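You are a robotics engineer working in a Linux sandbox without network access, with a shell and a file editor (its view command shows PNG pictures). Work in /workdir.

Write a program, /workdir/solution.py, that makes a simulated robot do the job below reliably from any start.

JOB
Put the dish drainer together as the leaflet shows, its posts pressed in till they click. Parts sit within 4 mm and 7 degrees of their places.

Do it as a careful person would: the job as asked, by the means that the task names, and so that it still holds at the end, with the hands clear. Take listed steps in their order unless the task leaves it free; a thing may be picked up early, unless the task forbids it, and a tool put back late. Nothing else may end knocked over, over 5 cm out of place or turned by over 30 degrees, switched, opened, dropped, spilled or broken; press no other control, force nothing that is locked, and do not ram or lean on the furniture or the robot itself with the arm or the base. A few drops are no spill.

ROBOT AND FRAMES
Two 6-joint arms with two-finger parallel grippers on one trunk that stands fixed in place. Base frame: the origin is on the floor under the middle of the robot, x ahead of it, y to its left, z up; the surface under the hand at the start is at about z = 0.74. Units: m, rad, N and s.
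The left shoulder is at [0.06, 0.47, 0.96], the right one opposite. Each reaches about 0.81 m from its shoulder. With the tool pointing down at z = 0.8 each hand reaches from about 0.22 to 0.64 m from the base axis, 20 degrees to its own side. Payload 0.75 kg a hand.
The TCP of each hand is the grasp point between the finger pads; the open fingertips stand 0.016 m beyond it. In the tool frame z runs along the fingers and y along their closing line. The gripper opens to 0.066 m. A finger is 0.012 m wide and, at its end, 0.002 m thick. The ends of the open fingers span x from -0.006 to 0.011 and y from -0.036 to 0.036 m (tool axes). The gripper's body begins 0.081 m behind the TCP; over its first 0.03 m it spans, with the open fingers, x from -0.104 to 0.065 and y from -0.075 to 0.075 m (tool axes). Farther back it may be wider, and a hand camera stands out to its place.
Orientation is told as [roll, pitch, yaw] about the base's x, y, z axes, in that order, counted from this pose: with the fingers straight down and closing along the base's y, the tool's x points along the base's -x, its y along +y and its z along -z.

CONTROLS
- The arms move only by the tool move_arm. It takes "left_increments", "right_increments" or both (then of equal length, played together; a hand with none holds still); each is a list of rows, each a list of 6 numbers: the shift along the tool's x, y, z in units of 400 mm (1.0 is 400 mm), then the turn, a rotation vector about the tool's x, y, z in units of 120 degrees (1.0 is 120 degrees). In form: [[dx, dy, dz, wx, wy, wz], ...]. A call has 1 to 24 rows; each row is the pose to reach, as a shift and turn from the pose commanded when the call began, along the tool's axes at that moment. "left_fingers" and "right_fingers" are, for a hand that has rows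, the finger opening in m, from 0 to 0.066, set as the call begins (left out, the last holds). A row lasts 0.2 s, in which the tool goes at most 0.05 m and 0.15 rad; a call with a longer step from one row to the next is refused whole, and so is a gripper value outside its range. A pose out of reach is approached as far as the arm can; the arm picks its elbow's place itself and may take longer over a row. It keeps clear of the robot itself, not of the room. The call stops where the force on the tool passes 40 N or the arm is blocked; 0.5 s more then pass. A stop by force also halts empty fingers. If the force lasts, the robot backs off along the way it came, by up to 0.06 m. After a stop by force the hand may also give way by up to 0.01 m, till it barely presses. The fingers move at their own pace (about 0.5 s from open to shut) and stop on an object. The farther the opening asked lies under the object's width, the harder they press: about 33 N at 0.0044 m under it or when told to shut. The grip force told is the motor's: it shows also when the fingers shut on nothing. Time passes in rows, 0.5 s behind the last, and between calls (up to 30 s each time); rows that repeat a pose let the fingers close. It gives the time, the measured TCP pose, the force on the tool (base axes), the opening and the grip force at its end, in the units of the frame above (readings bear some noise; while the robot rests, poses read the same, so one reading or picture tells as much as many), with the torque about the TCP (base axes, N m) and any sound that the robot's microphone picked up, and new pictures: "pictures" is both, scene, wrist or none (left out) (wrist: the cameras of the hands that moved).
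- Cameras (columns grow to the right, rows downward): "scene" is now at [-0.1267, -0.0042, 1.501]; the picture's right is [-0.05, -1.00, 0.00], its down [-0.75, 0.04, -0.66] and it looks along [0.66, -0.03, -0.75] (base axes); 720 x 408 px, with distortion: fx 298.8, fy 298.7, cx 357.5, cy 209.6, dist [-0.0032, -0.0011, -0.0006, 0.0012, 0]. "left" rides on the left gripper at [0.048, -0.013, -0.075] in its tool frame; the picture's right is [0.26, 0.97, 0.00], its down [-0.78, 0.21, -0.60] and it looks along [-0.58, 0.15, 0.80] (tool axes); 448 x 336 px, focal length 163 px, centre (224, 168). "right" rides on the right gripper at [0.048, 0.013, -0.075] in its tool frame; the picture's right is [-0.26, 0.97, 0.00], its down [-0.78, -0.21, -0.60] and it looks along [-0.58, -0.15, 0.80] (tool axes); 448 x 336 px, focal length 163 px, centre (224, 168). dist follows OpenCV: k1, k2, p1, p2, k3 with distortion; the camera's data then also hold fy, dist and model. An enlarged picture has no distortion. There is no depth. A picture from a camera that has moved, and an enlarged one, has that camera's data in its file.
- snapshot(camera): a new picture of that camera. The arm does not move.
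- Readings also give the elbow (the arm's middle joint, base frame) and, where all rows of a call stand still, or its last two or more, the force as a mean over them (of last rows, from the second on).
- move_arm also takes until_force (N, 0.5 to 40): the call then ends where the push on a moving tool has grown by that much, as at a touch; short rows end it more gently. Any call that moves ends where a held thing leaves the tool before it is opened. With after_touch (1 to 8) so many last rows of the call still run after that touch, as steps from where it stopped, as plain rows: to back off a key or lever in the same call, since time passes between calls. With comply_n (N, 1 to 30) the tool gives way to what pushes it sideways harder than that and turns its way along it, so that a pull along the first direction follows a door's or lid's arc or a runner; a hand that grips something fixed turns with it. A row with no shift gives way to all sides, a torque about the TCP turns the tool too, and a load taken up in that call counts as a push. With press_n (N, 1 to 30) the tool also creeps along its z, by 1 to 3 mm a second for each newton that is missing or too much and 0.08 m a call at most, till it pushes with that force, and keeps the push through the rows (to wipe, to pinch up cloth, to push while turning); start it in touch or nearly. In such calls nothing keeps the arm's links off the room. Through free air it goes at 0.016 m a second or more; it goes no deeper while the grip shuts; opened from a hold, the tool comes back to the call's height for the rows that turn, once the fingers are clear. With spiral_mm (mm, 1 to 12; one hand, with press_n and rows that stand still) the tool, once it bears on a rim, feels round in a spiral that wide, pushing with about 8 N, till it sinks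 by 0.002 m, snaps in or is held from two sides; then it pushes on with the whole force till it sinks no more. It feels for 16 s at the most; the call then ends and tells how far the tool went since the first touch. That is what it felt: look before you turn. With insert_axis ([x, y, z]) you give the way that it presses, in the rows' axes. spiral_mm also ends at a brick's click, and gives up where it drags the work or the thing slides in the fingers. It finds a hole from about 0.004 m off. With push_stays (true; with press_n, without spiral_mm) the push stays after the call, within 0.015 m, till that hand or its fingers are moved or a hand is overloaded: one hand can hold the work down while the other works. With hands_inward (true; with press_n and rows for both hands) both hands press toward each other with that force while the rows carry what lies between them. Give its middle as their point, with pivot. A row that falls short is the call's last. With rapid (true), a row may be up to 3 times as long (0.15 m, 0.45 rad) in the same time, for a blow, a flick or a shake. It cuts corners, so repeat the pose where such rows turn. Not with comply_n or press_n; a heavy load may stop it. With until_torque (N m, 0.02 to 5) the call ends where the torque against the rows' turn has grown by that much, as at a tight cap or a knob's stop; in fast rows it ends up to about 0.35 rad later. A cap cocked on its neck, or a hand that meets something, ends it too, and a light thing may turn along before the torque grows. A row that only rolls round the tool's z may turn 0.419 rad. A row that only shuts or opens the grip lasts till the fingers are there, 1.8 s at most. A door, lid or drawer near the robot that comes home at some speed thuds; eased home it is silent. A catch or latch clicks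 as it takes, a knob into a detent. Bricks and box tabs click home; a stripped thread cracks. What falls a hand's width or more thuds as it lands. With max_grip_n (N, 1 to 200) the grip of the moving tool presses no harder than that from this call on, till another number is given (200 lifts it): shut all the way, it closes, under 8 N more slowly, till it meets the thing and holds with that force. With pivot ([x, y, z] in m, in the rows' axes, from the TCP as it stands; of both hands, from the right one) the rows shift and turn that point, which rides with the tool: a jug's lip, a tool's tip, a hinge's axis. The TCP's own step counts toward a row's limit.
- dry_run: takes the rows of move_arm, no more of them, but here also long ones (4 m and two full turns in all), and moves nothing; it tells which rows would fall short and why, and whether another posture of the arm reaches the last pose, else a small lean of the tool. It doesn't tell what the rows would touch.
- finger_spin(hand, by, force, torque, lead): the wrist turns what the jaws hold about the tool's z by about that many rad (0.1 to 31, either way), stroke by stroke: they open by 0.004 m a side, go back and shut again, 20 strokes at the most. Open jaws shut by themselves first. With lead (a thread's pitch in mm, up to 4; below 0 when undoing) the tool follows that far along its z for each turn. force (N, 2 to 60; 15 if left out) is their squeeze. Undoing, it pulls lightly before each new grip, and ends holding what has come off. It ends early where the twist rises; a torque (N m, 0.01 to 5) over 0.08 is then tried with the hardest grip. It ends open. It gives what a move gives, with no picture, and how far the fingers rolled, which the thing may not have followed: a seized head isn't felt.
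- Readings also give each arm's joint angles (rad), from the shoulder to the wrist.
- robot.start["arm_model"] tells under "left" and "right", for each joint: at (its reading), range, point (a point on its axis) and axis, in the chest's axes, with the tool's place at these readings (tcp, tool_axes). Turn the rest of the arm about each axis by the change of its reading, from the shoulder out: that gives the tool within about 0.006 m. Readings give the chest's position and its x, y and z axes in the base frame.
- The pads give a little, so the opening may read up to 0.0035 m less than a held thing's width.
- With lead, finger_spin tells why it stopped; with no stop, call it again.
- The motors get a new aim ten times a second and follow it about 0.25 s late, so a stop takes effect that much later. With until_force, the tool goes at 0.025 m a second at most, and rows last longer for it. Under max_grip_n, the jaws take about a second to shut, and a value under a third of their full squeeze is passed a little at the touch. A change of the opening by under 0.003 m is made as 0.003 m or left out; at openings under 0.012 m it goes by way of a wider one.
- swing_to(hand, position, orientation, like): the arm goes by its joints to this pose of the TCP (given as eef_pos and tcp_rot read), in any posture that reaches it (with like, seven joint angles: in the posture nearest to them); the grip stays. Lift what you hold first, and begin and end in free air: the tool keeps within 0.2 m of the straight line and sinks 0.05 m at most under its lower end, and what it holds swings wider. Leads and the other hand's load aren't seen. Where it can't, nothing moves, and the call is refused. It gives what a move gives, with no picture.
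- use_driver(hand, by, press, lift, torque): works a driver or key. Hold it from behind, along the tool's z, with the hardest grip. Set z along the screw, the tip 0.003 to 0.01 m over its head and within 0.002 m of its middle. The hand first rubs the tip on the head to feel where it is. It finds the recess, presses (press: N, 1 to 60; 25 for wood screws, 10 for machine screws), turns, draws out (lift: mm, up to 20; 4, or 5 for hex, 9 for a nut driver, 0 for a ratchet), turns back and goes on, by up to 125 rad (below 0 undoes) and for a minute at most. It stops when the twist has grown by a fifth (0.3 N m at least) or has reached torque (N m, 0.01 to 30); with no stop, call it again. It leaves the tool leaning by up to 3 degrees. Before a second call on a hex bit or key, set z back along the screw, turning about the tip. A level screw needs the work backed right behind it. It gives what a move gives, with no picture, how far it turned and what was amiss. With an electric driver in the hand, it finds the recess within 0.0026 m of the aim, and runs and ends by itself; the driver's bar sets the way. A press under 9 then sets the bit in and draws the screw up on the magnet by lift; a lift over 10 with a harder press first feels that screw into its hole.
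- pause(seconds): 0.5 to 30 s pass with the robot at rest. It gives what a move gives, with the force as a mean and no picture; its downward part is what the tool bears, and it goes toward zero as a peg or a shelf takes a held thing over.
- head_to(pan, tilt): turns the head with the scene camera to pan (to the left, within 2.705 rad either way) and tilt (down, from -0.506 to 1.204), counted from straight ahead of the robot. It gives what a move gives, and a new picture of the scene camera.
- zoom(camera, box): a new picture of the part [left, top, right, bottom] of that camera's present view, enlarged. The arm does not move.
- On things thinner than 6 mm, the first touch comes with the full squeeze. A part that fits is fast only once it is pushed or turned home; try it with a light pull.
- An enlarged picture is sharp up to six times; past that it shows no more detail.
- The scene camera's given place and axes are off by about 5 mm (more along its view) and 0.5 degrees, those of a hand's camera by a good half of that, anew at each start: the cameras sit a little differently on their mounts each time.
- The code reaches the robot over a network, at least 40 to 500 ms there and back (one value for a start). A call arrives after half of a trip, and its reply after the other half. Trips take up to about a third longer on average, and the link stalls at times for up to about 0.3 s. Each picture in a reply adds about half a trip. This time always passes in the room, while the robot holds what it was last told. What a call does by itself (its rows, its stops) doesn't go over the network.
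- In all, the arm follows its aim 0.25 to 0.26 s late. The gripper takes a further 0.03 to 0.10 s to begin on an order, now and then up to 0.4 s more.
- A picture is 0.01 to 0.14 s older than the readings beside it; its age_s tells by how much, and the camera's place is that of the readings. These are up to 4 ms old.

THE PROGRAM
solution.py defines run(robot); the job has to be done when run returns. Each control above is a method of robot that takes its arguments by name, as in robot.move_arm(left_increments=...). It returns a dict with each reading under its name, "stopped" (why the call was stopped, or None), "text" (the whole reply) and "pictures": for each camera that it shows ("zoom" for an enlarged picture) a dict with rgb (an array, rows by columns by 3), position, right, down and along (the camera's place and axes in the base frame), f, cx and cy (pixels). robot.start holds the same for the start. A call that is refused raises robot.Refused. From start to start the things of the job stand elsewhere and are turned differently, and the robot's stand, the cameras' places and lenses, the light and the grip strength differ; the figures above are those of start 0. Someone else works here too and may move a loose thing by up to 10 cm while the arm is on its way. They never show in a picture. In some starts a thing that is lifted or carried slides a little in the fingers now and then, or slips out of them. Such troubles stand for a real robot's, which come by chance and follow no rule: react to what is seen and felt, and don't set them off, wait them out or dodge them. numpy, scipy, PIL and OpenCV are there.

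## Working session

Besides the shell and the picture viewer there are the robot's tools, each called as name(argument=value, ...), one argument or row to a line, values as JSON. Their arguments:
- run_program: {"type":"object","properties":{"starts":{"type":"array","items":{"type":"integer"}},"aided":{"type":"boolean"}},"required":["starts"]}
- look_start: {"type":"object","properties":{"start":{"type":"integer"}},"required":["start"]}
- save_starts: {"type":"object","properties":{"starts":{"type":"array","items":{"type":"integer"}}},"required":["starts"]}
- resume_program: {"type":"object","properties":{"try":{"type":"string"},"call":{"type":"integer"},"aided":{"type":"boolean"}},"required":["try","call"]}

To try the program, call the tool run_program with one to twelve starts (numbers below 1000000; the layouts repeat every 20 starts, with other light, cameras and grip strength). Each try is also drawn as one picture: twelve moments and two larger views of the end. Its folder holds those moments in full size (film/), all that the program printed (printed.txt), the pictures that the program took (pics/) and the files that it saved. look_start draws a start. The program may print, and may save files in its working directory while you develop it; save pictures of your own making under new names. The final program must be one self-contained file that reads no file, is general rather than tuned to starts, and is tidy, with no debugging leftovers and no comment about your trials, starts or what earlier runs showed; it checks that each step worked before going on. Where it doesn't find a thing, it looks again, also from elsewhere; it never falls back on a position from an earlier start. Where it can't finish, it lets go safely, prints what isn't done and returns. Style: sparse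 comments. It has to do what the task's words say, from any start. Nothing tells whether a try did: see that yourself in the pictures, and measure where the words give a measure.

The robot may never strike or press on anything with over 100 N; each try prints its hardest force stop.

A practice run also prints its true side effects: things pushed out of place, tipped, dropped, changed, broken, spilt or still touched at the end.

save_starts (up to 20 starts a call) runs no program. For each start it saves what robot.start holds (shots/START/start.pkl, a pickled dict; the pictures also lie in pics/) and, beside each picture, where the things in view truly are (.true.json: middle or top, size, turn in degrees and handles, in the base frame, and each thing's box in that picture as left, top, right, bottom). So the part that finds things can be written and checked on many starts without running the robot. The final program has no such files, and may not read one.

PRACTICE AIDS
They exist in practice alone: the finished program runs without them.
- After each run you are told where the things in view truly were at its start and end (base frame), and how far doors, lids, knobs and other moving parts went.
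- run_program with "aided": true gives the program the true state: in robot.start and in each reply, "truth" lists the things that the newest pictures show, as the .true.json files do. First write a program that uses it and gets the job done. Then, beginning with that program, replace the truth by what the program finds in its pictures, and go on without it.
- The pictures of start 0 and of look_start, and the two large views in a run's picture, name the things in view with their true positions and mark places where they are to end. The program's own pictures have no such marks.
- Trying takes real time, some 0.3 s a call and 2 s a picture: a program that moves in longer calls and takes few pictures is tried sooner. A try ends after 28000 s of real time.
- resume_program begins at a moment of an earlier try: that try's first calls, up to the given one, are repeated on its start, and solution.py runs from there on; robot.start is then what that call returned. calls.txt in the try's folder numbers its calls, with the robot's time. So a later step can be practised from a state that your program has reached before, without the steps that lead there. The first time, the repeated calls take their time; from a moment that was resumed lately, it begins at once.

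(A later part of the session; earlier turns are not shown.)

```bash
cd /workdir/dev; cat s2_models.py
```

```text
# ---------------------------------------------------------------- the gripper

def mm(*v):
    return np.array(v, float) * MM


def slab(lo, hi, step=5):
    """Points on the surface of a box given in mm."""
    axes = [np.linspace(a, b, int(np.ceil((b - a) / step)) + 1) for a, b in zip(lo, hi)]
    P = np.stack(np.meshgrid(*axes), -1).reshape(-1, 3)
    return P[((P == lo) | (P == hi)).any(1)] * MM


def rod(a, b, r):
    cube = corners(-r * np.ones(3), r * np.ones(3))
    return solid(np.vstack([a + cube, b + cube]))


class Gripper:
    """In the tool's frame; the finger is the one on the +y side, with its pad at y = 0."""
    tip = mm((-2, 0, 16), (9, 0, 16), (-2, 3, 16), (9, 3.5, 16))
    knuckle = mm((-19, 0, -30), (26, 0, -30), (-12, 24, -30), (19, 24, -30))
    root = corners(mm(-22, 0, -81), mm(27, 27, -30))
    boxes = [((-30, -75, -112), (32, 75, -81)), ((-110, -24, -140), (-30, 24, -81)),
             ((36, -24, -98), (66, 24, -68)), ((-38, -38, -235), (38, 38, -112))]
    core = mm((3, 0, 8, 7), (3, 0, -10, 14), (3, 0, -30, 22), (3, 0, -55, 24), (0, 0, -90, 28), (0, 50, -96, 20), (0, -50, -96, 20),
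              (-80, 0, -110, 26), (50, 0, -83, 15))
    finger = [solid(np.vstack([tip, knuckle])), solid(root)]
    shade = solid(mm((-1.3, 0, 16), (8, 0, 16), (8, 3.4, 16), (-1.3, 2, 16), (24, 33, -60), (24, 0, -60), (-28, 0, -60), (-20, 30, -60)))
    body = [box(mm(*lo), mm(*hi)) for lo, hi in boxes]
    body_cloud = np.vstack([slab(lo, hi, 12) for lo, hi in boxes])

    @classmethod
    def both(cls, P, width):
        P = P + width / 2 * EY
        return np.vstack([P, P * (1, -1, 1)])

    @classmethod
    def fingers(cls, width):
        """What the fingers hide from a camera."""
        solids = placed(frame(width / 2 * EY), [cls.shade])
        return solids + [s * (1, -1, 1, 1) for s in solids]

    @classmethod
    def outline(cls, width):
        return np.vstack([cls.both(np.vstack([cls.tip, cls.knuckle, cls.root]), width)]
                         + [corners(mm(*lo), mm(*hi)) for lo, hi in cls.boxes])

    @classmethod
    def cloud(cls, width):
        t = np.linspace(0, 1, 12)[:, None, None]
        rings = (1 - t) * cls.tip + t * cls.knuckle
        P = np.vstack([rings.reshape(-1, 3), ((rings + rings[:, [1, 3, 0, 2]]) / 2).reshape(-1, 3), slab((-22, 0, -81), (27, 27, -30), 9)])
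        return np.vstack([cls.both(P, width), cls.body_cloud])

    @classmethod
    def distance(cls, P, width):
        """How near the points come to the gripper."""
        P = P[(np.abs(P - mm(-22, 0, -110)) < mm(120, 110, 160)).all(1)]
        folded = np.c_[P[:, 0], np.abs(P[:, 1]) - width / 2, P[:, 2]]
        return min(distance(folded, cls.finger), distance(P[P[:, 2] < -0.035], cls.body))

    @staticmethod
    def edges(width):
        E = []
        for s in (1, -1):
            near, far = mm(8.0, s * 3.45, 16) + s * width / 2 * EY, mm(-1.3, 0, 16) + s * width / 2 * EY
            back, inner = mm(4.3, s * 7.8, -20), mm(-7.07, s * 2.0, -20)
            E.append(segment(near + 0.05 * back, near + back, (1, 0.3 * s, 0), LIGHT, 1, 1.5 * MM))
            E.append(segment(far + 0.05 * inner, far + inner, -s * EY, LIGHT, 1, 1.5 * MM))
            E.append(segment(far, far + mm(9, 0, 0), (0, -s, 0.3), LIGHT, 1, 1.5 * MM))
        return np.vstack(E)


class Trunk:
    """The plate that carries the arms, and their feet."""
    plate = box((-0.3, -0.62, 0.78), (0.176, 0.62, 0.835))
    solids = [box((-0.3, -0.63, 0.7), (0.184, 0.63, 0.844))] + [prism(0.05, y, 0.12, 0.8, 1.0) for y in (-0.47, 0.47)]
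    cloud = line((0.184, -0.63, 0.844), (0.184, 0.63, 0.844), 5 * MM)[0]


# ---------------------------------------------------------------- the kit
# Sizes in mm. Each thing's origin is the middle of its underside.

RESCUE = 4.0  # the cost of grasps meant for parts that have fallen over


def join(curves):
    return tuple(np.vstack(c) for c in zip(*curves))


def column(x, y, r, z0, z1):
    return np.vstack([arc(mm(x, y, z), r * MM, n=8)[0] for z in np.linspace(z0, z1, int((z1 - z0) / 5) + 2)])


def walls(a, b, z0, z1, t, x=0.0, y=0.0):
    return [((x - a, y - b, z0), (x - a + t, y + b, z1)), ((x + a - t, y - b, z0), (x + a, y + b, z1)),
            ((x - a, y - b, z0), (x + a, y - b + t, z1)), ((x - a, y + b - t, z0), (x + a, y + b, z1))]


def box_edges(eye, lo, hi, channel, sign, step=3):
    """The outline of a box in `channel`, and its creases in any."""
    lo, hi, E = mm(*lo), mm(*hi), []
    for k in range(3):
        i, j = (k + 1) % 3, (k + 2) % 3
        for si in (-1, 1):
            for sj in (-1, 1):
                a, b, out = lo.copy(), hi.copy(), np.zeros(3)
                a[i] = b[i] = hi[i] if si > 0 else lo[i]
                a[j] = b[j] = hi[j] if sj > 0 else lo[j]
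                out[i], out[j] = si, sj
                facing = int(si * (eye[i] - a[i]) > 0) + int(sj * (eye[j] - a[j]) > 0)
                if facing:
                    E.append(segment(a, b, out, *((channel, sign) if facing == 1 else (ANY, 0)), step * MM))
    return np.vstack(E)


def frame_edges(a, b, z, channel=ANY, sign=0, x=0.0, y=0.0, trim=0.0, step=3):
    c, E = mm(x, y, z), []
    for out, run, d, half in ((EX, EY, a, b), (-EX, EY, a, b), (EY, EX, b, a), (-EY, EX, b, a)):
        mid, arm = c + out * d * MM, run * (half - trim) * MM
        E.append(segment(mid - arm, mid + arm, out, channel, sign, step * MM))
    return np.vstack(E)


class Grasp:
    """The tool's pose in a thing's frame, for fingers that close along `closing` on `point`."""

    def __init__(self, point, closing, approach, width, cost, depth=4.0, slack=8.0, side=3.0):
        R = np.c_[np.cross(closing, approach), closing, approach]
        self.pad = mm(side, 0, depth)
        self.pose = frame(mm(*point) - R @ self.pad, R)
        self.width, self.cost, self.touches = width * MM, cost, depth == 16
        self.opening = min((width + 2 * slack) * MM, 0.066)
        self.outline = Gripper.outline(self.opening)


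def fan(point, closing, width, cost, pitches, **options):
    """Grasps that lean about the closing line, with the hand either way round."""
    return [Grasp(point, s * closing, rot(p * DEG * closing) @ -EZ, width, cost, **options) for p in pitches for s in (1, -1)]


def tips(point, closing, down, width, cost, pitches, slack=7.0):
    """Like a fan about `down`, with the lowest edge of the fingers set down on `point`."""
    return [Grasp(point, s * closing, rot(p * DEG * closing) @ down, width, cost, 16, slack, 3.5 - np.clip(0.225 * s * p, -5, 5))
            for p in pitches for s in (1, -1)]


class Shape:
    boxes, columns, floors = (), (), ()
    folds = 2
    trust = 0.6
    falls, pokes = [], []

    def __init__(self):
        self.solids = [box(mm(*lo), mm(*hi)) for lo, hi in list(self.boxes) + list(self.floors)]
        self.solids += [prism(*mm(x, y, r, z0, z1 - 1.2)) for x, y, r, z0, z1 in self.columns]
        self.cloud = np.vstack([slab(*b) for b in self.boxes] + [column(*c) for c in self.columns])
        self.measure()

    def measure(self):
        self.flats = [box(mm(*lo), mm(*hi)) for lo, hi in self.floors]
        P = np.vstack([self.cloud] + [corners(mm(*lo), mm(*hi)) for lo, hi in self.floors])
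        self.hull = P[ConvexHull(P).vertices]
        self.envelope = solid(self.hull)
        self.middle = (P.min(0) + P.max(0)) / 2
        self.turns = np.array([flat(0, 0, 0, 2 * np.pi * k / self.folds) for k in range(self.folds)])
        self.grasps = self.holds()

    def holds(self):
        return []

    def resting(self, R, level):
        """Its pose when turned by R, with its middle over the origin and its lowest point at `level`, and the period of its looks."""
        period = 2 * np.pi / (self.folds if abs(R[2, 2]) > 0.999 else 1)
        return frame(np.r_[-(R @ self.middle)[:2], level - (self.hull @ R[2]).min()], R), period

    def leanings(self):
        """Turns that bring each of its sides up."""
        for polar in np.arange(9) * np.pi / 8:
            n = max(1, int(np.ceil(15.9 * np.sin(polar) / self.folds)))
            yield from (rot(polar * EY) @ rot(2 * np.pi * k / n / self.folds * EZ) for k in range(n))

    def visible(self, eye):
        E = self.edges(eye)
        return E[~hidden(eye, E[:, :3], self.solids)]


class Base(Shape):
    HOOPS = [(-144.2 + 30 * k, -31.9) for k in range(6)]
    POSTS = [(-127.2 + 84 * k, 74.1) for k in range(4)]
    PEGS, WELL, FLOOR = (55.0, -31.9), (123.1, -31.9), 8.0
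    floors = [((-163, -108, 0), (163, 108, FLOOR))]
    boxes = walls(164, 109, 0, 19, 3) + walls(31.5, 55.5, FLOOR, 21.5, 2, *WELL)
    columns = [(x, y + s, 7.3, 8, 26) for x, y in HOOPS for s in (-45, 45)] + [(x, y, 9.4, 8, 24) for x, y in POSTS]
    folds, trust = 1, 0.42

    def edges(self, eye):
        E = [ring(mm(*self.PEGS, 20) + mm(0, s, 0), 2.07 * MM, LIGHT, -1, n=6) for s in (-24, 24)]
        for x, y, r, _, z in self.columns:
            bore, drop = (3.1, 1.0) if r < 8 else (4.5, 0.65)
            E += [ring(mm(x, y, z - drop), bore * MM, LIGHT, 1), ring(mm(x, y, z), r * MM, LIGHT, -1)]
        for out, run, d, half in ((EX, EY, 162.5, 90), (-EX, EY, 162.5, 90), (EY, EX, 107.9, 145), (-EY, EX, 107.9, 145)):
            if eye @ out < d * MM:
                mid = out * d * MM + mm(0, 0, 18.2)
                rim = tube(line(mid - run * half * MM, mid + run * half * MM, 6 * MM), 2 * MM, eye, LIGHT, 1)
                E.append(rim[rim[:, 6:9] @ (out + 0.3 * EZ) > 0])
        return np.vstack(E + [frame_edges(32.3, 56.35, 22.2, LIGHT, -1, *self.WELL, trim=5, step=5)])


class Hoop(Shape):
    feet = mm((0, 45, 0), (0, -45, 0))
    trust, falls = 0.52, [(0, 90, 0)]

    def __init__(self):
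        y, z, r = mm(45, 85, 22.5)
        parts = [line((0, r - y, z), (0, y - r, z))]
        for s in (-1, 1):
            parts += [line((0, s * y, 0.001), (0, s * y, 0.03), 2 * MM), line((0, s * y, 0.03), (0, s * y, z - r)),
                      arc(np.array([0, s * (y - r), z - r]), r, s * EY, EZ, 0, np.pi / 2, 7)]
        self.wire = join(parts)
        self.cloud = np.vstack([self.wire[0] + 3 * MM * d for d in (EX, -EX, EY, -EY, EZ)] + [self.feet])
        path = mm((0, -45, 0), (0, -45, 71), (0, -31, 85), (0, 31, 85), (0, 45, 71), (0, 45, 0))
        self.solids = [rod(a, b, 2.2 * MM) for a, b in zip(path, path[1:])] + [prism(*mm(0, y, 4.2, 15, 18.5)) for y in (-45, 45)]
        self.measure()

    def holds(self):
        # A pinch on the straight bar lets the hoop swing; the bend does not.
        grasps = fan((0, 40.5, 76.5), EX, 6, 0.0, range(-60, 61, 10))
        for y, z, across in ((45, 56, EY), (-45, 56, EY), (45, 36, EY), (-45, 36, EY), (38.4, 78.4, unit(EY + EZ)), (-38.4, 78.4, unit(EY - EZ))):
            grasps += tips((-3, y, z), across, -EX, 6, RESCUE, range(-55, 1, 11))
        return grasps + tips((-3, 0, 85), EZ, -EX, 6, RESCUE, (-30, 0, 30))

    def edges(self, eye):
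        ends = np.vstack([ring(foot + 0.8 * MM * EZ, 2.95 * MM, n=10) for foot in self.feet])
        return np.vstack([tube(self.wire, 2.95 * MM, eye), ends[(ends[:, 6:9] * unit((eye - ends[:, :3]) * (1, 1, 0))).sum(1) > 0.5]])

    def visible(self, eye):
        return self.edges(eye)


class Dish(Shape):
    boxes = walls(25, 42, 0, 26, 2.8) + [((-25, -42, 0), (25, 42, 2.5))]
    feet = mm((0, 24, 3), (0, -24, 3))
    falls = [(0, 90, 0), (90, 0, 0)]

    def holds(self):
        pinches = [(23.5, y, EX, abs(y) / 50) for y in (0, -12, 12, -24, 24)] + [(x, 40.5, EY, 0.3 + abs(x) / 30) for x in (0, -5, 5, -9, 9)]
        grasps = fan((0, 0, 15), EX, 50, 0.0, range(-48, 49, 12), depth=7) + fan((0, 0, 11), EX, 50, RESCUE, range(60, 181, 12), depth=7)
        for x, y, closing, cost in pinches:
            for z, depth, extra in ((19, 7, 0.0), (21.5, 11, 0.7)):
                grasps += fan((x, y, z), closing, 3, cost + extra, range(-48, 49, 6), depth=depth, slack=6.5)
        return grasps

    def edges(self, eye):
        return np.vstack([box_edges(eye, (-25.05, -42.1, 0), (25.05, 42.1, 26), YELLOW, -1), frame_edges(22.1, 39.1, 26)]
                         + [ring(mm(0, y, 3), 4.85 * MM, YELLOW, 1) for y in (-24, 24)])


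class Cup(Shape):
    SLOTS = (-17.0, 17.0)
    boxes = (walls(28, 52, 0, 80, 2.8) + [((-28, -52, 0), (28, 52, 2.5))]
             + [((x - 2, y - 4, 3), (x + 2, y + 4, 79)) for y in SLOTS for x in (-23, 23)])
    feet = mm((25, 49, 80), (-25, 49, 80), (25, -49, 80), (-25, -49, 80))
    falls = Dish.falls

    def holds(self):
        pitches = range(-48, 49, 12)
        grasps = fan((0, 0, 62), EX, 56, 0.0, pitches) + fan((0, 28, 62), EX, 56, 0.6, pitches)
        grasps += fan((26.5, 0, 71), EX, 3, 0.8, pitches, depth=6) + fan((0, 50.5, 71), EY, 3, 1.0, pitches, depth=6)
        for p in range(60, 181, 12):
            grasps += fan((0, 0, 40) + rot(p * DEG * EX) @ (18 * EZ), EX, 56, RESCUE, [p])
        for p in (-64, -56, -48, -40, 40, 48, 56, 64):
            grasps += fan((-8 * np.sign(p), 50.5, 72), EY, 3, RESCUE, [p], depth=9)
        return grasps

    def edges(self, eye):
        return np.vstack([box_edges(eye, (-28, -52, 0), (28, 52, 80), TEAL, -1), frame_edges(25.1, 49.1, 80)])


class Divider(Shape):
    boxes = [((-24.4, -1.4, 0), (24.4, 1.4, 73.5)), ((-12, -1.4, 73.5), (12, 1.4, 98))]
    feet = mm((24, 0, 0), (-24, 0, 0), (24, 0, 74), (-24, 0, 74))
    trust, falls = 0.5, [(90, 0, 0)]

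    def holds(self):
        edgewise = [tips((0, -1.5, z), EX, -EY, width, RESCUE, range(0, 56, 11), 6) for z, width in ((86, 26), (60, 49))]
        return sum(edgewise, fan((0, 0, 90), EY, 3, 0.0, range(-60, 61, 10), depth=6))

    def edges(self, eye):
        w, z, t, r, h, b = mm(24.5, 73.8, 13, 7.2, 100, 1.5)
        parts = [(line((r - t, 0, h), (t - r, 0, h), 2 * MM), EZ), (line((0.004 - w, 0, 0), (w - 0.004, 0, 0)), -EZ)]
        for s in (-1, 1):
            bend = arc(np.array([s * (t - r), 0, h - r]), r, s * EX, EZ, 0, np.pi / 2, 4)
            parts += [(line((s * w, 0, 0.004), (s * w, 0, z)), s * EX), (line((s * w, 0, z), (s * t, 0, z), 2 * MM), EZ),
                      (line((s * t, 0, z), (s * t, 0, h - r), 2 * MM), s * EX), (bend, unit(bend[0] - (s * (t - r), 0, h - r)))]
        E = np.vstack([edge_rows(P, T, out, ANY, 0) for (P, T), out in parts])
        near = 1.0 if eye[1] > 0 else -1.0
        side = np.where(((eye - E[:, :3]) * E[:, 6:9]).sum(1) > 0, -near, near)
        E[:, 1], E[:, 7] = side * b, side
        return E


class Post(Shape):
    columns = [(0, 0, 4, 0, 13), (0, 0, 7.3, 13, 60), (0, 0, 6.5, 58, 98), (0, 0, 7.3, 98, 108), (0, 0, 4, 108, 111)]
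    feet = mm((0, 0, 0), (0, 0, 20))
    folds, trust, falls = 36, 0.55, [(0, 90, 0)]
    pokes = tips((0, 0, 111), EY, -EZ, 4, 0.0, range(-60, 61, 10), 0)[::2]

    def holds(self):
        return fan((0, 0, 84), EY, 13.5, 0.0, range(-65, 66, 5))[::2] + tips((-6.5, 0, 72), EY, -EX, 14, RESCUE, range(-55, 23, 11))

    def edges(self, eye):
        shaft = line(mm(0, 0, 16), mm(0, 0, 94), 3.3 * MM)
        top = ball(mm(0, 0, 103.3), 7.6 * MM, eye)
        E = [tube(shaft, np.linspace(7.8, 6.35, len(shaft[0])) * MM, eye, TEAL, -1), top[top[:, 8] > -0.3],
             tube(line(mm(0, 0, 2), mm(0, 0, 11), 2 * MM), 3.9 * MM, eye, TEAL, -1)]
        front = unit(eye * (1, 1, 0))
        for z, r, out in ((0.4, 3.5, -EZ), (96.5, 6.9, EZ)):
            E.append(edge_rows(*arc(mm(0, 0, z), r * MM, front, np.cross(EZ, front), -0.8, 0.8, 5), out, TEAL, -1))
        return np.vstack(E)

    def visible(self, eye):
        E = self.edges(eye)
        return E[~hidden(eye, E[:, :3], self.solids[1:2])]


class HoopBoard(Shape):
    HOOPS = [(-90 + 36 * k, 0) for k in range(6)]
    floors = [((-119, -119, 0), (119, 119, 10))]
    columns = [(x, s, 6.8, 10, 36) for x, _ in HOOPS for s in (-45, 45)]
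    trust = 0.4

    def edges(self, eye):
        E = [box_edges(eye, (-119.6, -119.6, 0), (119.6, 119.6, 9.8), WOOD, -1, 8)]
        for x, y, r, _, z in self.columns:
            E += [ring(mm(x, y, z), r * MM, n=8), tube(line(mm(x, y, 14), mm(x, y, 34), 7 * MM), r * MM, eye)]
        return np.vstack(E)


class PostBoard(Shape):
    POSTS = [(-84.5 + 56 * k, 84.5) for k in range(4)]
    DIVIDERS = [(-88, -73), (-88, -21)]
    floors = HoopBoard.floors
    boxes = [((x - 19.5, y - 7, 10), (x + 19.5, y + 7, 27)) for x, y in DIVIDERS]
    columns = [(x, y, 8, 10, 28) for x, y in POSTS]
    folds, trust = 1, 0.4

    def edges(self, eye):
        return np.vstack([box_edges(eye, (-119.6, -119.6, 0), (119.6, 119.6, 9.8), WOOD, -1, 8)]
                         + [box_edges(eye, lo, hi, ANY, 0, 5) for lo, hi in self.boxes]
                         + [ring(mm(x, y, 27.6), 7.8 * MM, n=8) for x, y in self.POSTS])
```

```bash
cd /workdir/dev; cat s3_belief.py s4_rig.py
```

```text
# ---------------------------------------------------------------- belief

def spread_of(shift_mm, turn_deg):
    return np.r_[np.broadcast_to(shift_mm, 3) * MM, np.broadcast_to(turn_deg, 3) * DEG]


class Belief:
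    """One Gaussian over the calibrations (vectors) and the poses of things (frames)."""

    def __init__(self):
        self.value, self.index, self.cov = {}, {}, np.zeros((0, 0))

    def put(self, key, value, sigma):
        sigma = np.asarray(sigma, float)
        if key not in self.index:
            self.index[key] = slice(len(self.cov), len(self.cov) + len(sigma))
            self.cov = np.pad(self.cov, (0, len(sigma)))
        i = self.index[key]
        self.value[key] = value
        self.cov[i, :] = self.cov[:, i] = 0
        self.cov[i, i] = np.diag(sigma ** 2) if sigma.ndim == 1 else sigma

    def loosen(self, key, sigma):
        i = self.index[key]
        self.cov[i, i] += np.diag(sigma ** 2) if sigma.ndim == 1 else sigma

    def sigma(self, key):
        return np.sqrt(np.diag(self.cov)[self.index[key]])

    def stepped(self, key, dx):
        v = self.value[key]
        return nudged(v, dx) if v.ndim == 2 else v + dx

    def jacobian(self, pose, keys):
        H = np.zeros((6, len(self.cov)))
        T = pose(self.value)
        for key in keys:
            i = self.index[key]
            for k, e in enumerate(np.eye(i.stop - i.start)):
                D = pose({**self.value, key: self.stepped(key, 1e-4 * e)})
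                W = D[:3, :3] @ T[:3, :3].T
                H[:, i.start + k] = 1e4 * np.r_[D[:3, 3] - T[:3, 3], (W - W.T)[[2, 0, 1], [1, 2, 0]] / 2]
        return T, H

    def absorb(self, H, root, fit):
        """Takes in a fit of the quantity H.state + noise = root.x."""
        gain = np.linalg.solve(root, H @ self.cov).T
        dx = gain @ fit.x
        self.cov = self.cov - gain @ (np.eye(len(fit.x)) - fit.cov) @ gain.T
        for key, i in self.index.items():
            self.value[key] = self.stepped(key, dx[i])

    def snapshot(self):
        return dict(self.value), self.cov.copy()

    def restore(self, saved):
        self.value.update(saved[0])
        n = len(saved[1])
        self.cov[:n, :] = self.cov[:, :n] = 0
        self.cov[:n, :n] = saved[1]


# ---------------------------------------------------------------- arms

JOINTS = [0, 1, 3, 4, 5, 6]


class Chain:
    """Kinematics of one arm as its motors tell it."""

    def __init__(self, model, chest):
        self.range = np.array(model["range"])[JOINTS]
        axis, point = unit(np.array(model["axis"])[JOINTS]), np.array(model["point"])[JOINTS] + chest
        T = np.eye(4)
        axes, points = [], []
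        for a, p, q in zip(axis, point, np.array(model["at"])[JOINTS]):
            axes.append(T[:3, :3] @ a)
            points.append(apply(T, p))
            R = rot(-q * a)
            T = T @ frame(p - R @ p, R)
        T = T @ frame(np.array(model["tcp"]) + chest, Rotation.from_matrix(np.array(model["tool_axes"]).T).as_matrix())
        self.sign = np.sign([a[k] for a, k in zip(axes, (2, 1, 1, 2, 1, 2))])
        self.shoulder = points[1]
        self.upper = (points[2] - points[1]) * (1, 0, 1)
        self.fore = norm(points[4] - points[2])
        self.hand = norm(T[:3, 3] - points[4])
        self.tool = np.round(T[:3, :3])

    def links(self, q):
        a = q * self.sign
        R = rot(a[0] * EZ) @ rot(a[1] * EY)
        elbow = self.shoulder + R @ self.upper
        R = R @ rot(a[2] * EY)
        wrist = elbow + self.fore * R[:, 2]
        R = R @ rot(a[3] * EZ) @ rot(a[4] * EY) @ rot(a[5] * EZ)
        return elbow, wrist, frame(wrist + self.hand * R[:, 2], R @ self.tool)

    def forward(self, q):
        return self.links(q)[2]

    def inverse(self, T):
        """Joints for one pose or a stack of them (elbow up, wrist bent down), and the wrist's distance."""
        d = T[..., :3, 3] - self.hand * T[..., :3, 2] - self.shoulder
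        l1, l2, far = norm(self.upper), self.fore, norm(d)
        waist = np.arctan2(d[..., 1], d[..., 0])
        aim = np.arctan2(np.hypot(d[..., 0], d[..., 1]), d[..., 2])
        upper = aim - np.arccos(np.clip((l1 ** 2 + far ** 2 - l2 ** 2) / (2 * l1 * far), -1, 1))
        fore = aim + np.arccos(np.clip((l2 ** 2 + far ** 2 - l1 ** 2) / (2 * l2 * far), -1, 1))
        upper = upper - np.arctan2(self.upper[0], self.upper[2])
        arm = Rotation.from_euler("ZY", np.c_[np.ravel(waist), np.ravel(fore)]).as_matrix().reshape(T[..., :3, :3].shape)
        W = np.swapaxes(arm, -1, -2) @ T[..., :3, :3] @ self.tool.T
        roll, spin = np.arctan2(W[..., 1, 2], W[..., 0, 2]), np.arctan2(W[..., 2, 1], -W[..., 2, 0])
        bend = np.arccos(np.clip(W[..., 2, 2], -1, 1))
        return np.stack([waist, upper, fore - upper, roll, bend, spin], -1) * self.sign, far


class Arm:
    """An arm whose true pose is its reading corrected by joint offsets and a shift of its base.

    Friction and sag keep each joint off its command by a lead, which lies at an end of its slack while it moves.
    """
    STIFFNESS = np.array([200, 300, 200, 50, 90, 15])

    def __init__(self, side, start, belief):
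        self.name, self.belief, self.holder = side, belief, None
        self.out = 1 if side == "left" else -1
        self.wall = 0.595 if side == "left" else 0.7
        self.chain = Chain(start["arm_model"][side], np.array(start["chest position"]))
        belief.put(side, np.zeros(15), np.r_[np.array([1.2, 0.6, 0.6, 3, 2.5, 3]) * DEG, [5 * MM] * 3, spread_of((2, 2, 4), 0.4)])
        self.read(start)
        self.whole = View(start["pictures"][side])
        self.mount = inv(self.reading) @ self.whole.told
        self.command = self.reading
        self.lead = np.zeros(6)
        self.ratings = {}

    def read(self, reply):
        side = self.name
        R = Rotation.from_euler("xyz", reply[side + "_tcp_rot"]).as_matrix() @ DOWN
        self.reading = frame(reply[side + "_eef_pos"], R)
        self.q, self.angles = self.chain.inverse(self.reading)[0], reply[side + "_joint angles"]
        self.force = np.array(reply.get(side + "_mean force", reply[side + "_ft_force"]), float)
        self.width = reply[side + "_grip_width"]

    def true(self, q, values=None):
        cal = (values or self.belief.value)[self.name]
        T = self.chain.forward(q + cal[:6])
        T[:3, 3] += cal[6:9]
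        return T

    @property
    def pose(self):
        return self.true(self.q)

    def lens(self, values):
        return self.mount @ twist(values[self.name][9:])

    def joints(self, T):
        cal = self.belief.value[self.name]
        T = np.array(T)
        T[..., :3, 3] -= cal[6:9]
        q, far = self.chain.inverse(T)
        return q - cal[:6], far

    def comfort(self, T):
        """Joints for the pose or poses, and a cost that is infinite out of reach."""
        q, far = self.joints(T)
        lo, hi = self.chain.range.T
        ok = ((q > lo + 0.05) & (q < hi - 0.05)).all(-1) & (far < 0.596) & (far > 0.16)
        ok &= (q[..., 4] > 0.25) & (np.abs(q[..., 3]) < 1.45) & (np.abs(q[..., 0]) < 2.0)
        ok &= self.out * apply_each(T, -self.chain.hand * EZ)[..., 1] < self.wall - 0.085
        cost = (np.maximum(far - 0.565, 0) / 0.03) ** 2 + 0.4 * q[..., 3] ** 2 + (np.maximum(0.6 - q[..., 4], 0) / 0.35) ** 2
        return q, np.where(ok, cost, np.inf)

    def slope(self, point):
        """How the tool's `point` and its orientation move with each joint."""
        here = self.pose @ frame(point)
        return 1e4 * np.array([gap(here, self.true(self.q + 1e-4 * u) @ frame(point)) for u in np.eye(6)]).T

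    def slack(self, q):
        """The least and the greatest lead at which each joint stands still."""
        reach = norm((self.chain.links(q)[1] - self.chain.shoulder)[:2])
        return 1e-3 * np.array([(-2, -6.5 - 78 * reach, -8, -3, -2.5, -3), (2, 3.5 - 20 * reach, 0, 3, 1.5, 3)])

    def taken_up(self, q, step):
        """The commands' lead with the slack against `step` taken up."""
        lead, (least, most) = self.lead.copy(), self.slack(q)
        for j, play in ((1, 0.006), (2, 0.002), (4, 0.002)):
            if step[j] > (8e-4 if j == 1 else 2e-3) and lead[j] < most[j] - play:
                lead[j] = most[j]
            if step[j] < -2e-3 and lead[j] > least[j] + play:
                lead[j] = least[j]
        return lead

    def free_lead(self):
        """The commands' lead without any push."""
        least, most = self.slack(self.q)
        return np.clip(self.lead, least - 0.002, most + 0.002)

    def rows(self, path):
        """The poses to command so that the joints go through `path`."""
        poses, at, self.lead = [self.command], self.q, self.free_lead()
        for q in path:
            self.lead = self.taken_up(q, q - at)
            self.lead[1] = np.clip(self.lead[1], *self.slack(q)[:, 1])
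            poses += self.bridge(poses[-1], self.chain.forward(q + self.lead))
            at = q
        return poses[1:]

    @staticmethod
    def bridge(A, B):
        x = gap(A, B)
        n = int(max(norm(x[:3]) / 0.048, norm(x[3:]) / 0.145)) + 1
        return [nudged(A, x * k / n) for k in range(1, n + 1)]

    def miss(self, T, point):
        return gap(self.pose @ frame(point), T @ frame(point))

    def step_for(self, wish, point, scale=spread_of(0.5, 0.4), freedom=(0.05,) * 6):
        """The joint step that best moves the tool's `point` by `wish`."""
        J = self.slope(point) / scale[:, None]
        return np.linalg.solve(J.T @ J + np.diag(np.power(freedom, -2)), J.T @ (wish / scale))


# ---------------------------------------------------------------- moving and looking

class Trouble(Exception):
    """A step went wrong; `thing` may not be where it was believed."""

    def __init__(self, message, thing=None):
        super().__init__(message)
        self.thing = thing


class Thing:
    """Its pose is kept relative to its holder: an arm, another thing, or None for the room."""

    def __init__(self, name, shape):
        self.name, self.shape = name, shape
        self.known = self.clicked = False
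        self.holder = self.seat = self.grasp = self.first = None

    def chain(self):
        links = [self]
        while links[-1].holder:
            links.append(links[-1].holder)
        return links


class Rig:
    """The robot's calls, and what its pictures tell about where things are."""

    def __init__(self, robot):
        self.robot = robot
        self.belief = Belief()
        self.belief.put("scene", np.zeros(6), spread_of(7, 0.6))
        self.arms = {side: Arm(side, robot.start, self.belief) for side in ("left", "right")}
        self.scene = View(robot.start["pictures"]["scene"])
        self.things, self.earlier = [], []
        self.clicks = 0

    def take(self, reply):
        for arm in self.arms.values():
            arm.read(reply)
        self.clicks += any(word in str(reply.get("heard")) for word in ("snap", "click"))
        return reply

    def held(self, arm):
        return next((t for t in self.things if t.holder is arm), None)

    def lose(self, part):
        self.put(part, self.where(part), spread_of(5, 5))
        part.known, part.seat = False, None

    def check_grips(self):
        for arm in self.arms.values():
            part = self.held(arm)
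            if part and arm.width < max(part.grasp.width - 5 * MM, 0.8 * MM):
                self.lose(part)
                raise Trouble("the %s has slipped out of the fingers" % part.name, part)

    def anchor(self, arm):
        """Commands the arm outright to rest where it is, as the robot's own record of the command can shift."""
        lead = arm.free_lead()
        lead[1] = arm.slack(arm.q)[:, 1].mean()
        T = arm.chain.forward(arm.q + lead)
        orientation = Rotation.from_matrix(T[:3, :3] @ DOWN).as_euler("xyz")
        try:
            reply = self.take(self.robot.swing_to(hand=arm.name, position=T[:3, 3].tolist(),
                                                  orientation=orientation.tolist(), like=list(arm.angles)))
            arm.command = arm.reading if reply["stopped"] else T
        except self.robot.Refused as e:
            note("REFUSED", e)  # DEV
            pass
        arm.lead = arm.chain.inverse(arm.command)[0] - arm.q

    def send(self, poses, hold=0, width=None, **options):
        """Commands each arm in `poses` through its list; returns why the motion stopped, if it did."""
        total = max(map(len, poses.values())) + hold
        for first in range(0, total, 24):
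            call = dict(options)
            for arm, P in poses.items():
                P = (P + P[-1:] * total)[first:min(first + 24, total)]
                steps = [untwist(inv(arm.command) @ T) / np.repeat([0.4, 120 * DEG], 3) for T in P]
                call[arm.name + "_increments"] = np.round(steps, 7).tolist()
                if width is not None and first == 0:
                    call[arm.name + "_fingers"] = float(np.clip(width, 0, 0.066))
                arm.command = P[-1]
            reply = self.take(self.robot.move_arm(**call))
            for arm in self.arms.values():
                if reply["stopped"] and arm in poses:
                    arm.command = arm.reading
                arm.lead = arm.chain.inverse(arm.command)[0] - arm.q
                if arm in poses and np.abs(arm.lead[[2, 4]]).max() > 0.075 and norm(arm.force) < 12:
                    note("ADRIFT", arm.lead * 1e3, arm.force)  # DEV
                    self.anchor(arm)
            self.check_grips()
            if reply["stopped"]:
                return reply["stopped"]
        return None

    def follow(self, arm, path, **options):
        """Takes the arm through a list of joint angles."""
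        before = arm.q
        stopped = self.send({arm: arm.rows(path)}, hold=1, **options)
        self.belief.loosen(arm.name, np.r_[[2e-4] * 6, [0.3 * MM] * 3, np.zeros(6)] * np.sqrt(norm(arm.q - before)))
        return stopped

    @staticmethod
    def eased(n):
        t = np.arange(1, n + 1) / n
        return t * t * (3 - 2 * t)

    def joint_line(self, arm, q0, q1, pace=0.028):
        x = gap(arm.chain.forward(q0), arm.chain.forward(q1))
        n = int(max(norm(x[:3]) / pace, norm(x[3:]) / 0.09, np.abs(q1 - q0).max() / 0.1)) + 2
        return [q0 + (q1 - q0) * t for t in self.eased(n)]

    def nudge(self, arm, step, hold=0, **options):
        """Adds a step to the joint commands, so that what a joint lags behind is kept."""
        lead = arm.taken_up(arm.q, step)
        x = gap(arm.reading, arm.chain.forward(arm.q + step))
        n = 2 + int(max(norm(x[:3]) / 0.005, norm(x[3:]) / 0.03))
        poses = [arm.command]
        for t in np.arange(1, n + 1) / n:
            poses += arm.bridge(poses[-1], arm.chain.forward(arm.q + lead + t * step))
        return self.send({arm: poses[1:]}, hold, **options)

    def glide(self, arm, T, point=np.zeros(3), stride=0.015, within=0.003):
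        """Takes the tool's `point` straight to its place in T, step by step; True once it is there."""
        way = arm.miss(T, point)[:3]
        for _ in range(int(norm(way) / stride) + 9):
            miss = arm.miss(T, point)
            if norm(miss[:3] * (1, 1, 0.7)) < within and norm(miss[3:]) < 7 * within:
                return True
            ahead = miss[:3] @ unit(way)
            wish = 0.7 * miss
            wish[:3] += unit(way) * (np.clip(0.9 * ahead, -stride, stride) - 0.7 * ahead)
            if self.nudge(arm, arm.step_for(wish, point)) or -arm.force @ unit(way) > 14:
                note("  glide blocked", arm.force)  # DEV
                break
        return False

    def push(self, arm, point, force):
        """Adds to the commands what makes the tool's `point` push with `force` more."""
        step = arm.slope(point)[:3].T @ force / arm.STIFFNESS
        return self.send({arm: arm.bridge(arm.command, arm.chain.forward(arm.q + arm.lead + step))}, hold=2)

    def relax(self, arm):
        """Takes off any push, leaving the shoulder in the middle of its slack."""
        arm.lead[1] = arm.slack(arm.q)[:, 1].mean()
        self.follow(arm, [arm.q])

    def grip(self, arm, width, rows=4, **options):
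        return self.send({arm: [arm.command]}, hold=rows, width=width, **options)

    def put(self, thing, T, sigma, holder=None):
        """Sets the thing's pose in the room, and what it rides on."""
        thing.holder, thing.known = holder, True
        self.belief.put(thing.name, inv(self.where(holder)) @ T, sigma)

    def where(self, thing, values=None):
        values = values or self.belief.value
        if thing is None:
            return np.eye(4)
        if isinstance(thing, Arm):
            return thing.true(thing.q, values)
        return self.where(thing.holder, values) @ values[thing.name]

    def hull(self, thing):
        return apply(self.where(thing), thing.shape.hull)

    def eye(self, camera, values=None):
        values = values or self.belief.value
        if camera == "scene":
            return nudged(self.scene.told, values["scene"])
        arm = self.arms[camera]
        return arm.true(arm.q, values) @ arm.lens(values)

    def view(self, camera, picture):
        view = View(picture)
        view.camera, view.pose, view.robot = camera, self.eye(camera), self.robot_solids(camera)
        return view

    def zoom(self, camera, points, margin=0.02, most=5.5):
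        """An enlarged picture that holds the world points, as far as the camera sees them."""
        whole = self.scene if camera == "scene" else self.arms[camera].whole
        P = apply(inv(self.eye(camera)), points)
        size = np.array([whole.w, whole.h], float)
        uv, pad = whole.pixels(P), margin * whole.f / np.maximum(P[:, 2:], 0.05)
        lo, hi = np.clip((uv - pad).min(0), 0, size), np.clip((uv + pad).max(0), 0, size)
        share = min(max(((hi - lo) / size).max(), 1 / most), 0.95)
        middle = np.clip((lo + hi) / 2, share * size / 2, size - share * size / 2)
        window = np.r_[middle - share * size / 2, middle + share * size / 2]
        return self.view(camera, self.robot.zoom(camera=camera, box=window.round(1).tolist())["pictures"]["zoom"])

    def robot_solids(self, camera):
        solids = [Trunk.plate]
        for side, arm in self.arms.items():
            solids += placed(arm.pose, Gripper.fingers(arm.width) + (Gripper.body if side != camera else []))
            elbow, wrist, _ = arm.chain.links(arm.q)
            solids.append(rod(elbow, wrist, 0.035))
        return solids

    def blockers(self, view, but):
        solids = list(view.robot)
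        for other in self.things:
            if other.known and other not in but:
                solids += placed(self.where(other), other.shape.solids)
        return placed(inv(self.eye(view.camera)), solids)

    def prior(self, view, thing):
        """The thing in the camera's frame, its slope by the state, and the noise beside the state."""
        camera = view.camera
        if thing.holder and thing.holder.name == camera:
            def pose(values):
                return inv(thing.holder.lens(values)) @ values[thing.name]
            shake = spread_of(0.05, 0.02)
        else:
            def pose(values):
                return inv(self.eye(camera, values)) @ self.where(thing, values)
            shake = spread_of(0.1, 0.005) if camera == "scene" else spread_of(0.2, 0.08)
        T, H = self.belief.jacobian(pose, {camera} | {link.name for link in thing.chain()})
        lever = np.eye(6)
        lever[:3, 3:] = np.cross(T[:3, 3], np.eye(3))
        noise = lever @ np.diag(shake ** 2) @ lever.T + np.diag(spread_of((0.2, 0.2, 0.2 + 1.5 * norm(T[:3, 3])), 0.12) ** 2)
        return T, H, noise

    def match(self, views, thing, slack=None, tries=1500):
        """Fits the thing to the views, starting from the belief widened by `slack`; `accept` takes the result in."""
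        priors = [self.prior(view, thing) for view in views]
        H = np.vstack([p[1] for p in priors])
        slack = np.zeros((6, 6)) if slack is None else slack
        own = H[:, self.belief.index[thing.name]]
        S = H @ self.belief.cov @ H.T + own @ slack @ own.T + block_diag(*[p[2] for p in priors])
        root = np.linalg.cholesky(S)
        sights = [Sight(view, thing.shape.visible, lambda x, T=p[0], L=root[6 * k:6 * k + 6]: nudged(T, L @ x), self.blockers(view, [thing]))
                  for k, (view, p) in enumerate(zip(views, priors))]
        fit = Fit(sights, np.ones(len(root))).find(tries)

        def accept():
            self.belief.loosen(thing.name, slack)
            self.belief.absorb(H, root, fit)
        fit.accept = accept
        return fit

    def play(self, thing, shift_mm, turn_deg, point=None):
        """A covariance for a thing that shifts and turns about `point`, by amounts along its own axes."""
        R = self.belief.value[thing.name][:3, :3]
        L = block_diag(R, R)
        L[:3, 3:] = np.cross(R.T, -R @ (thing.shape.middle if point is None else point)).T
        return L @ np.diag(spread_of(shift_mm, turn_deg) ** 2) @ L.T

    def observe(self, views, thing, *slacks, gain=0.05):
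        """Updates the thing from the views, allowing it ever more play till it fits well."""
        best = None
        for k, slack in enumerate(slacks or [None]):
            fit = self.match(views, thing, slack, 1500 * (k + 1))
            note("  see", thing.name, [v.camera for v in views], k, fit)  # DEV
            if fit.count > 20 and fit.support > (best.support + gain if best else thing.shape.trust):
                best = fit
                if fit.support > thing.shape.trust + 0.14:
                    break
        if best:
            best.accept()
        return best is not None

    def calibrate_fingers(self, arm):
        view = self.zoom(arm.name, apply(arm.pose, mm((0, -45, 0), (0, 45, 0), (0, 0, 16))), 0.012)
        T, H = self.belief.jacobian(lambda values: inv(arm.lens(values)), [arm.name])
        root = np.linalg.cholesky(H @ self.belief.cov @ H.T + np.diag(spread_of(0.3, 0.3) ** 2))
        edges = Gripper.edges(arm.width)
        fit = Fit([Sight(view, lambda eye: edges, lambda x: nudged(T, root @ x))], np.ones(6)).find(3000)
        note("  fingers", arm.name, fit)  # DEV
        if fit.support > 0.7:
            self.belief.absorb(H, root, fit)
        return fit.support > 0.7
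```

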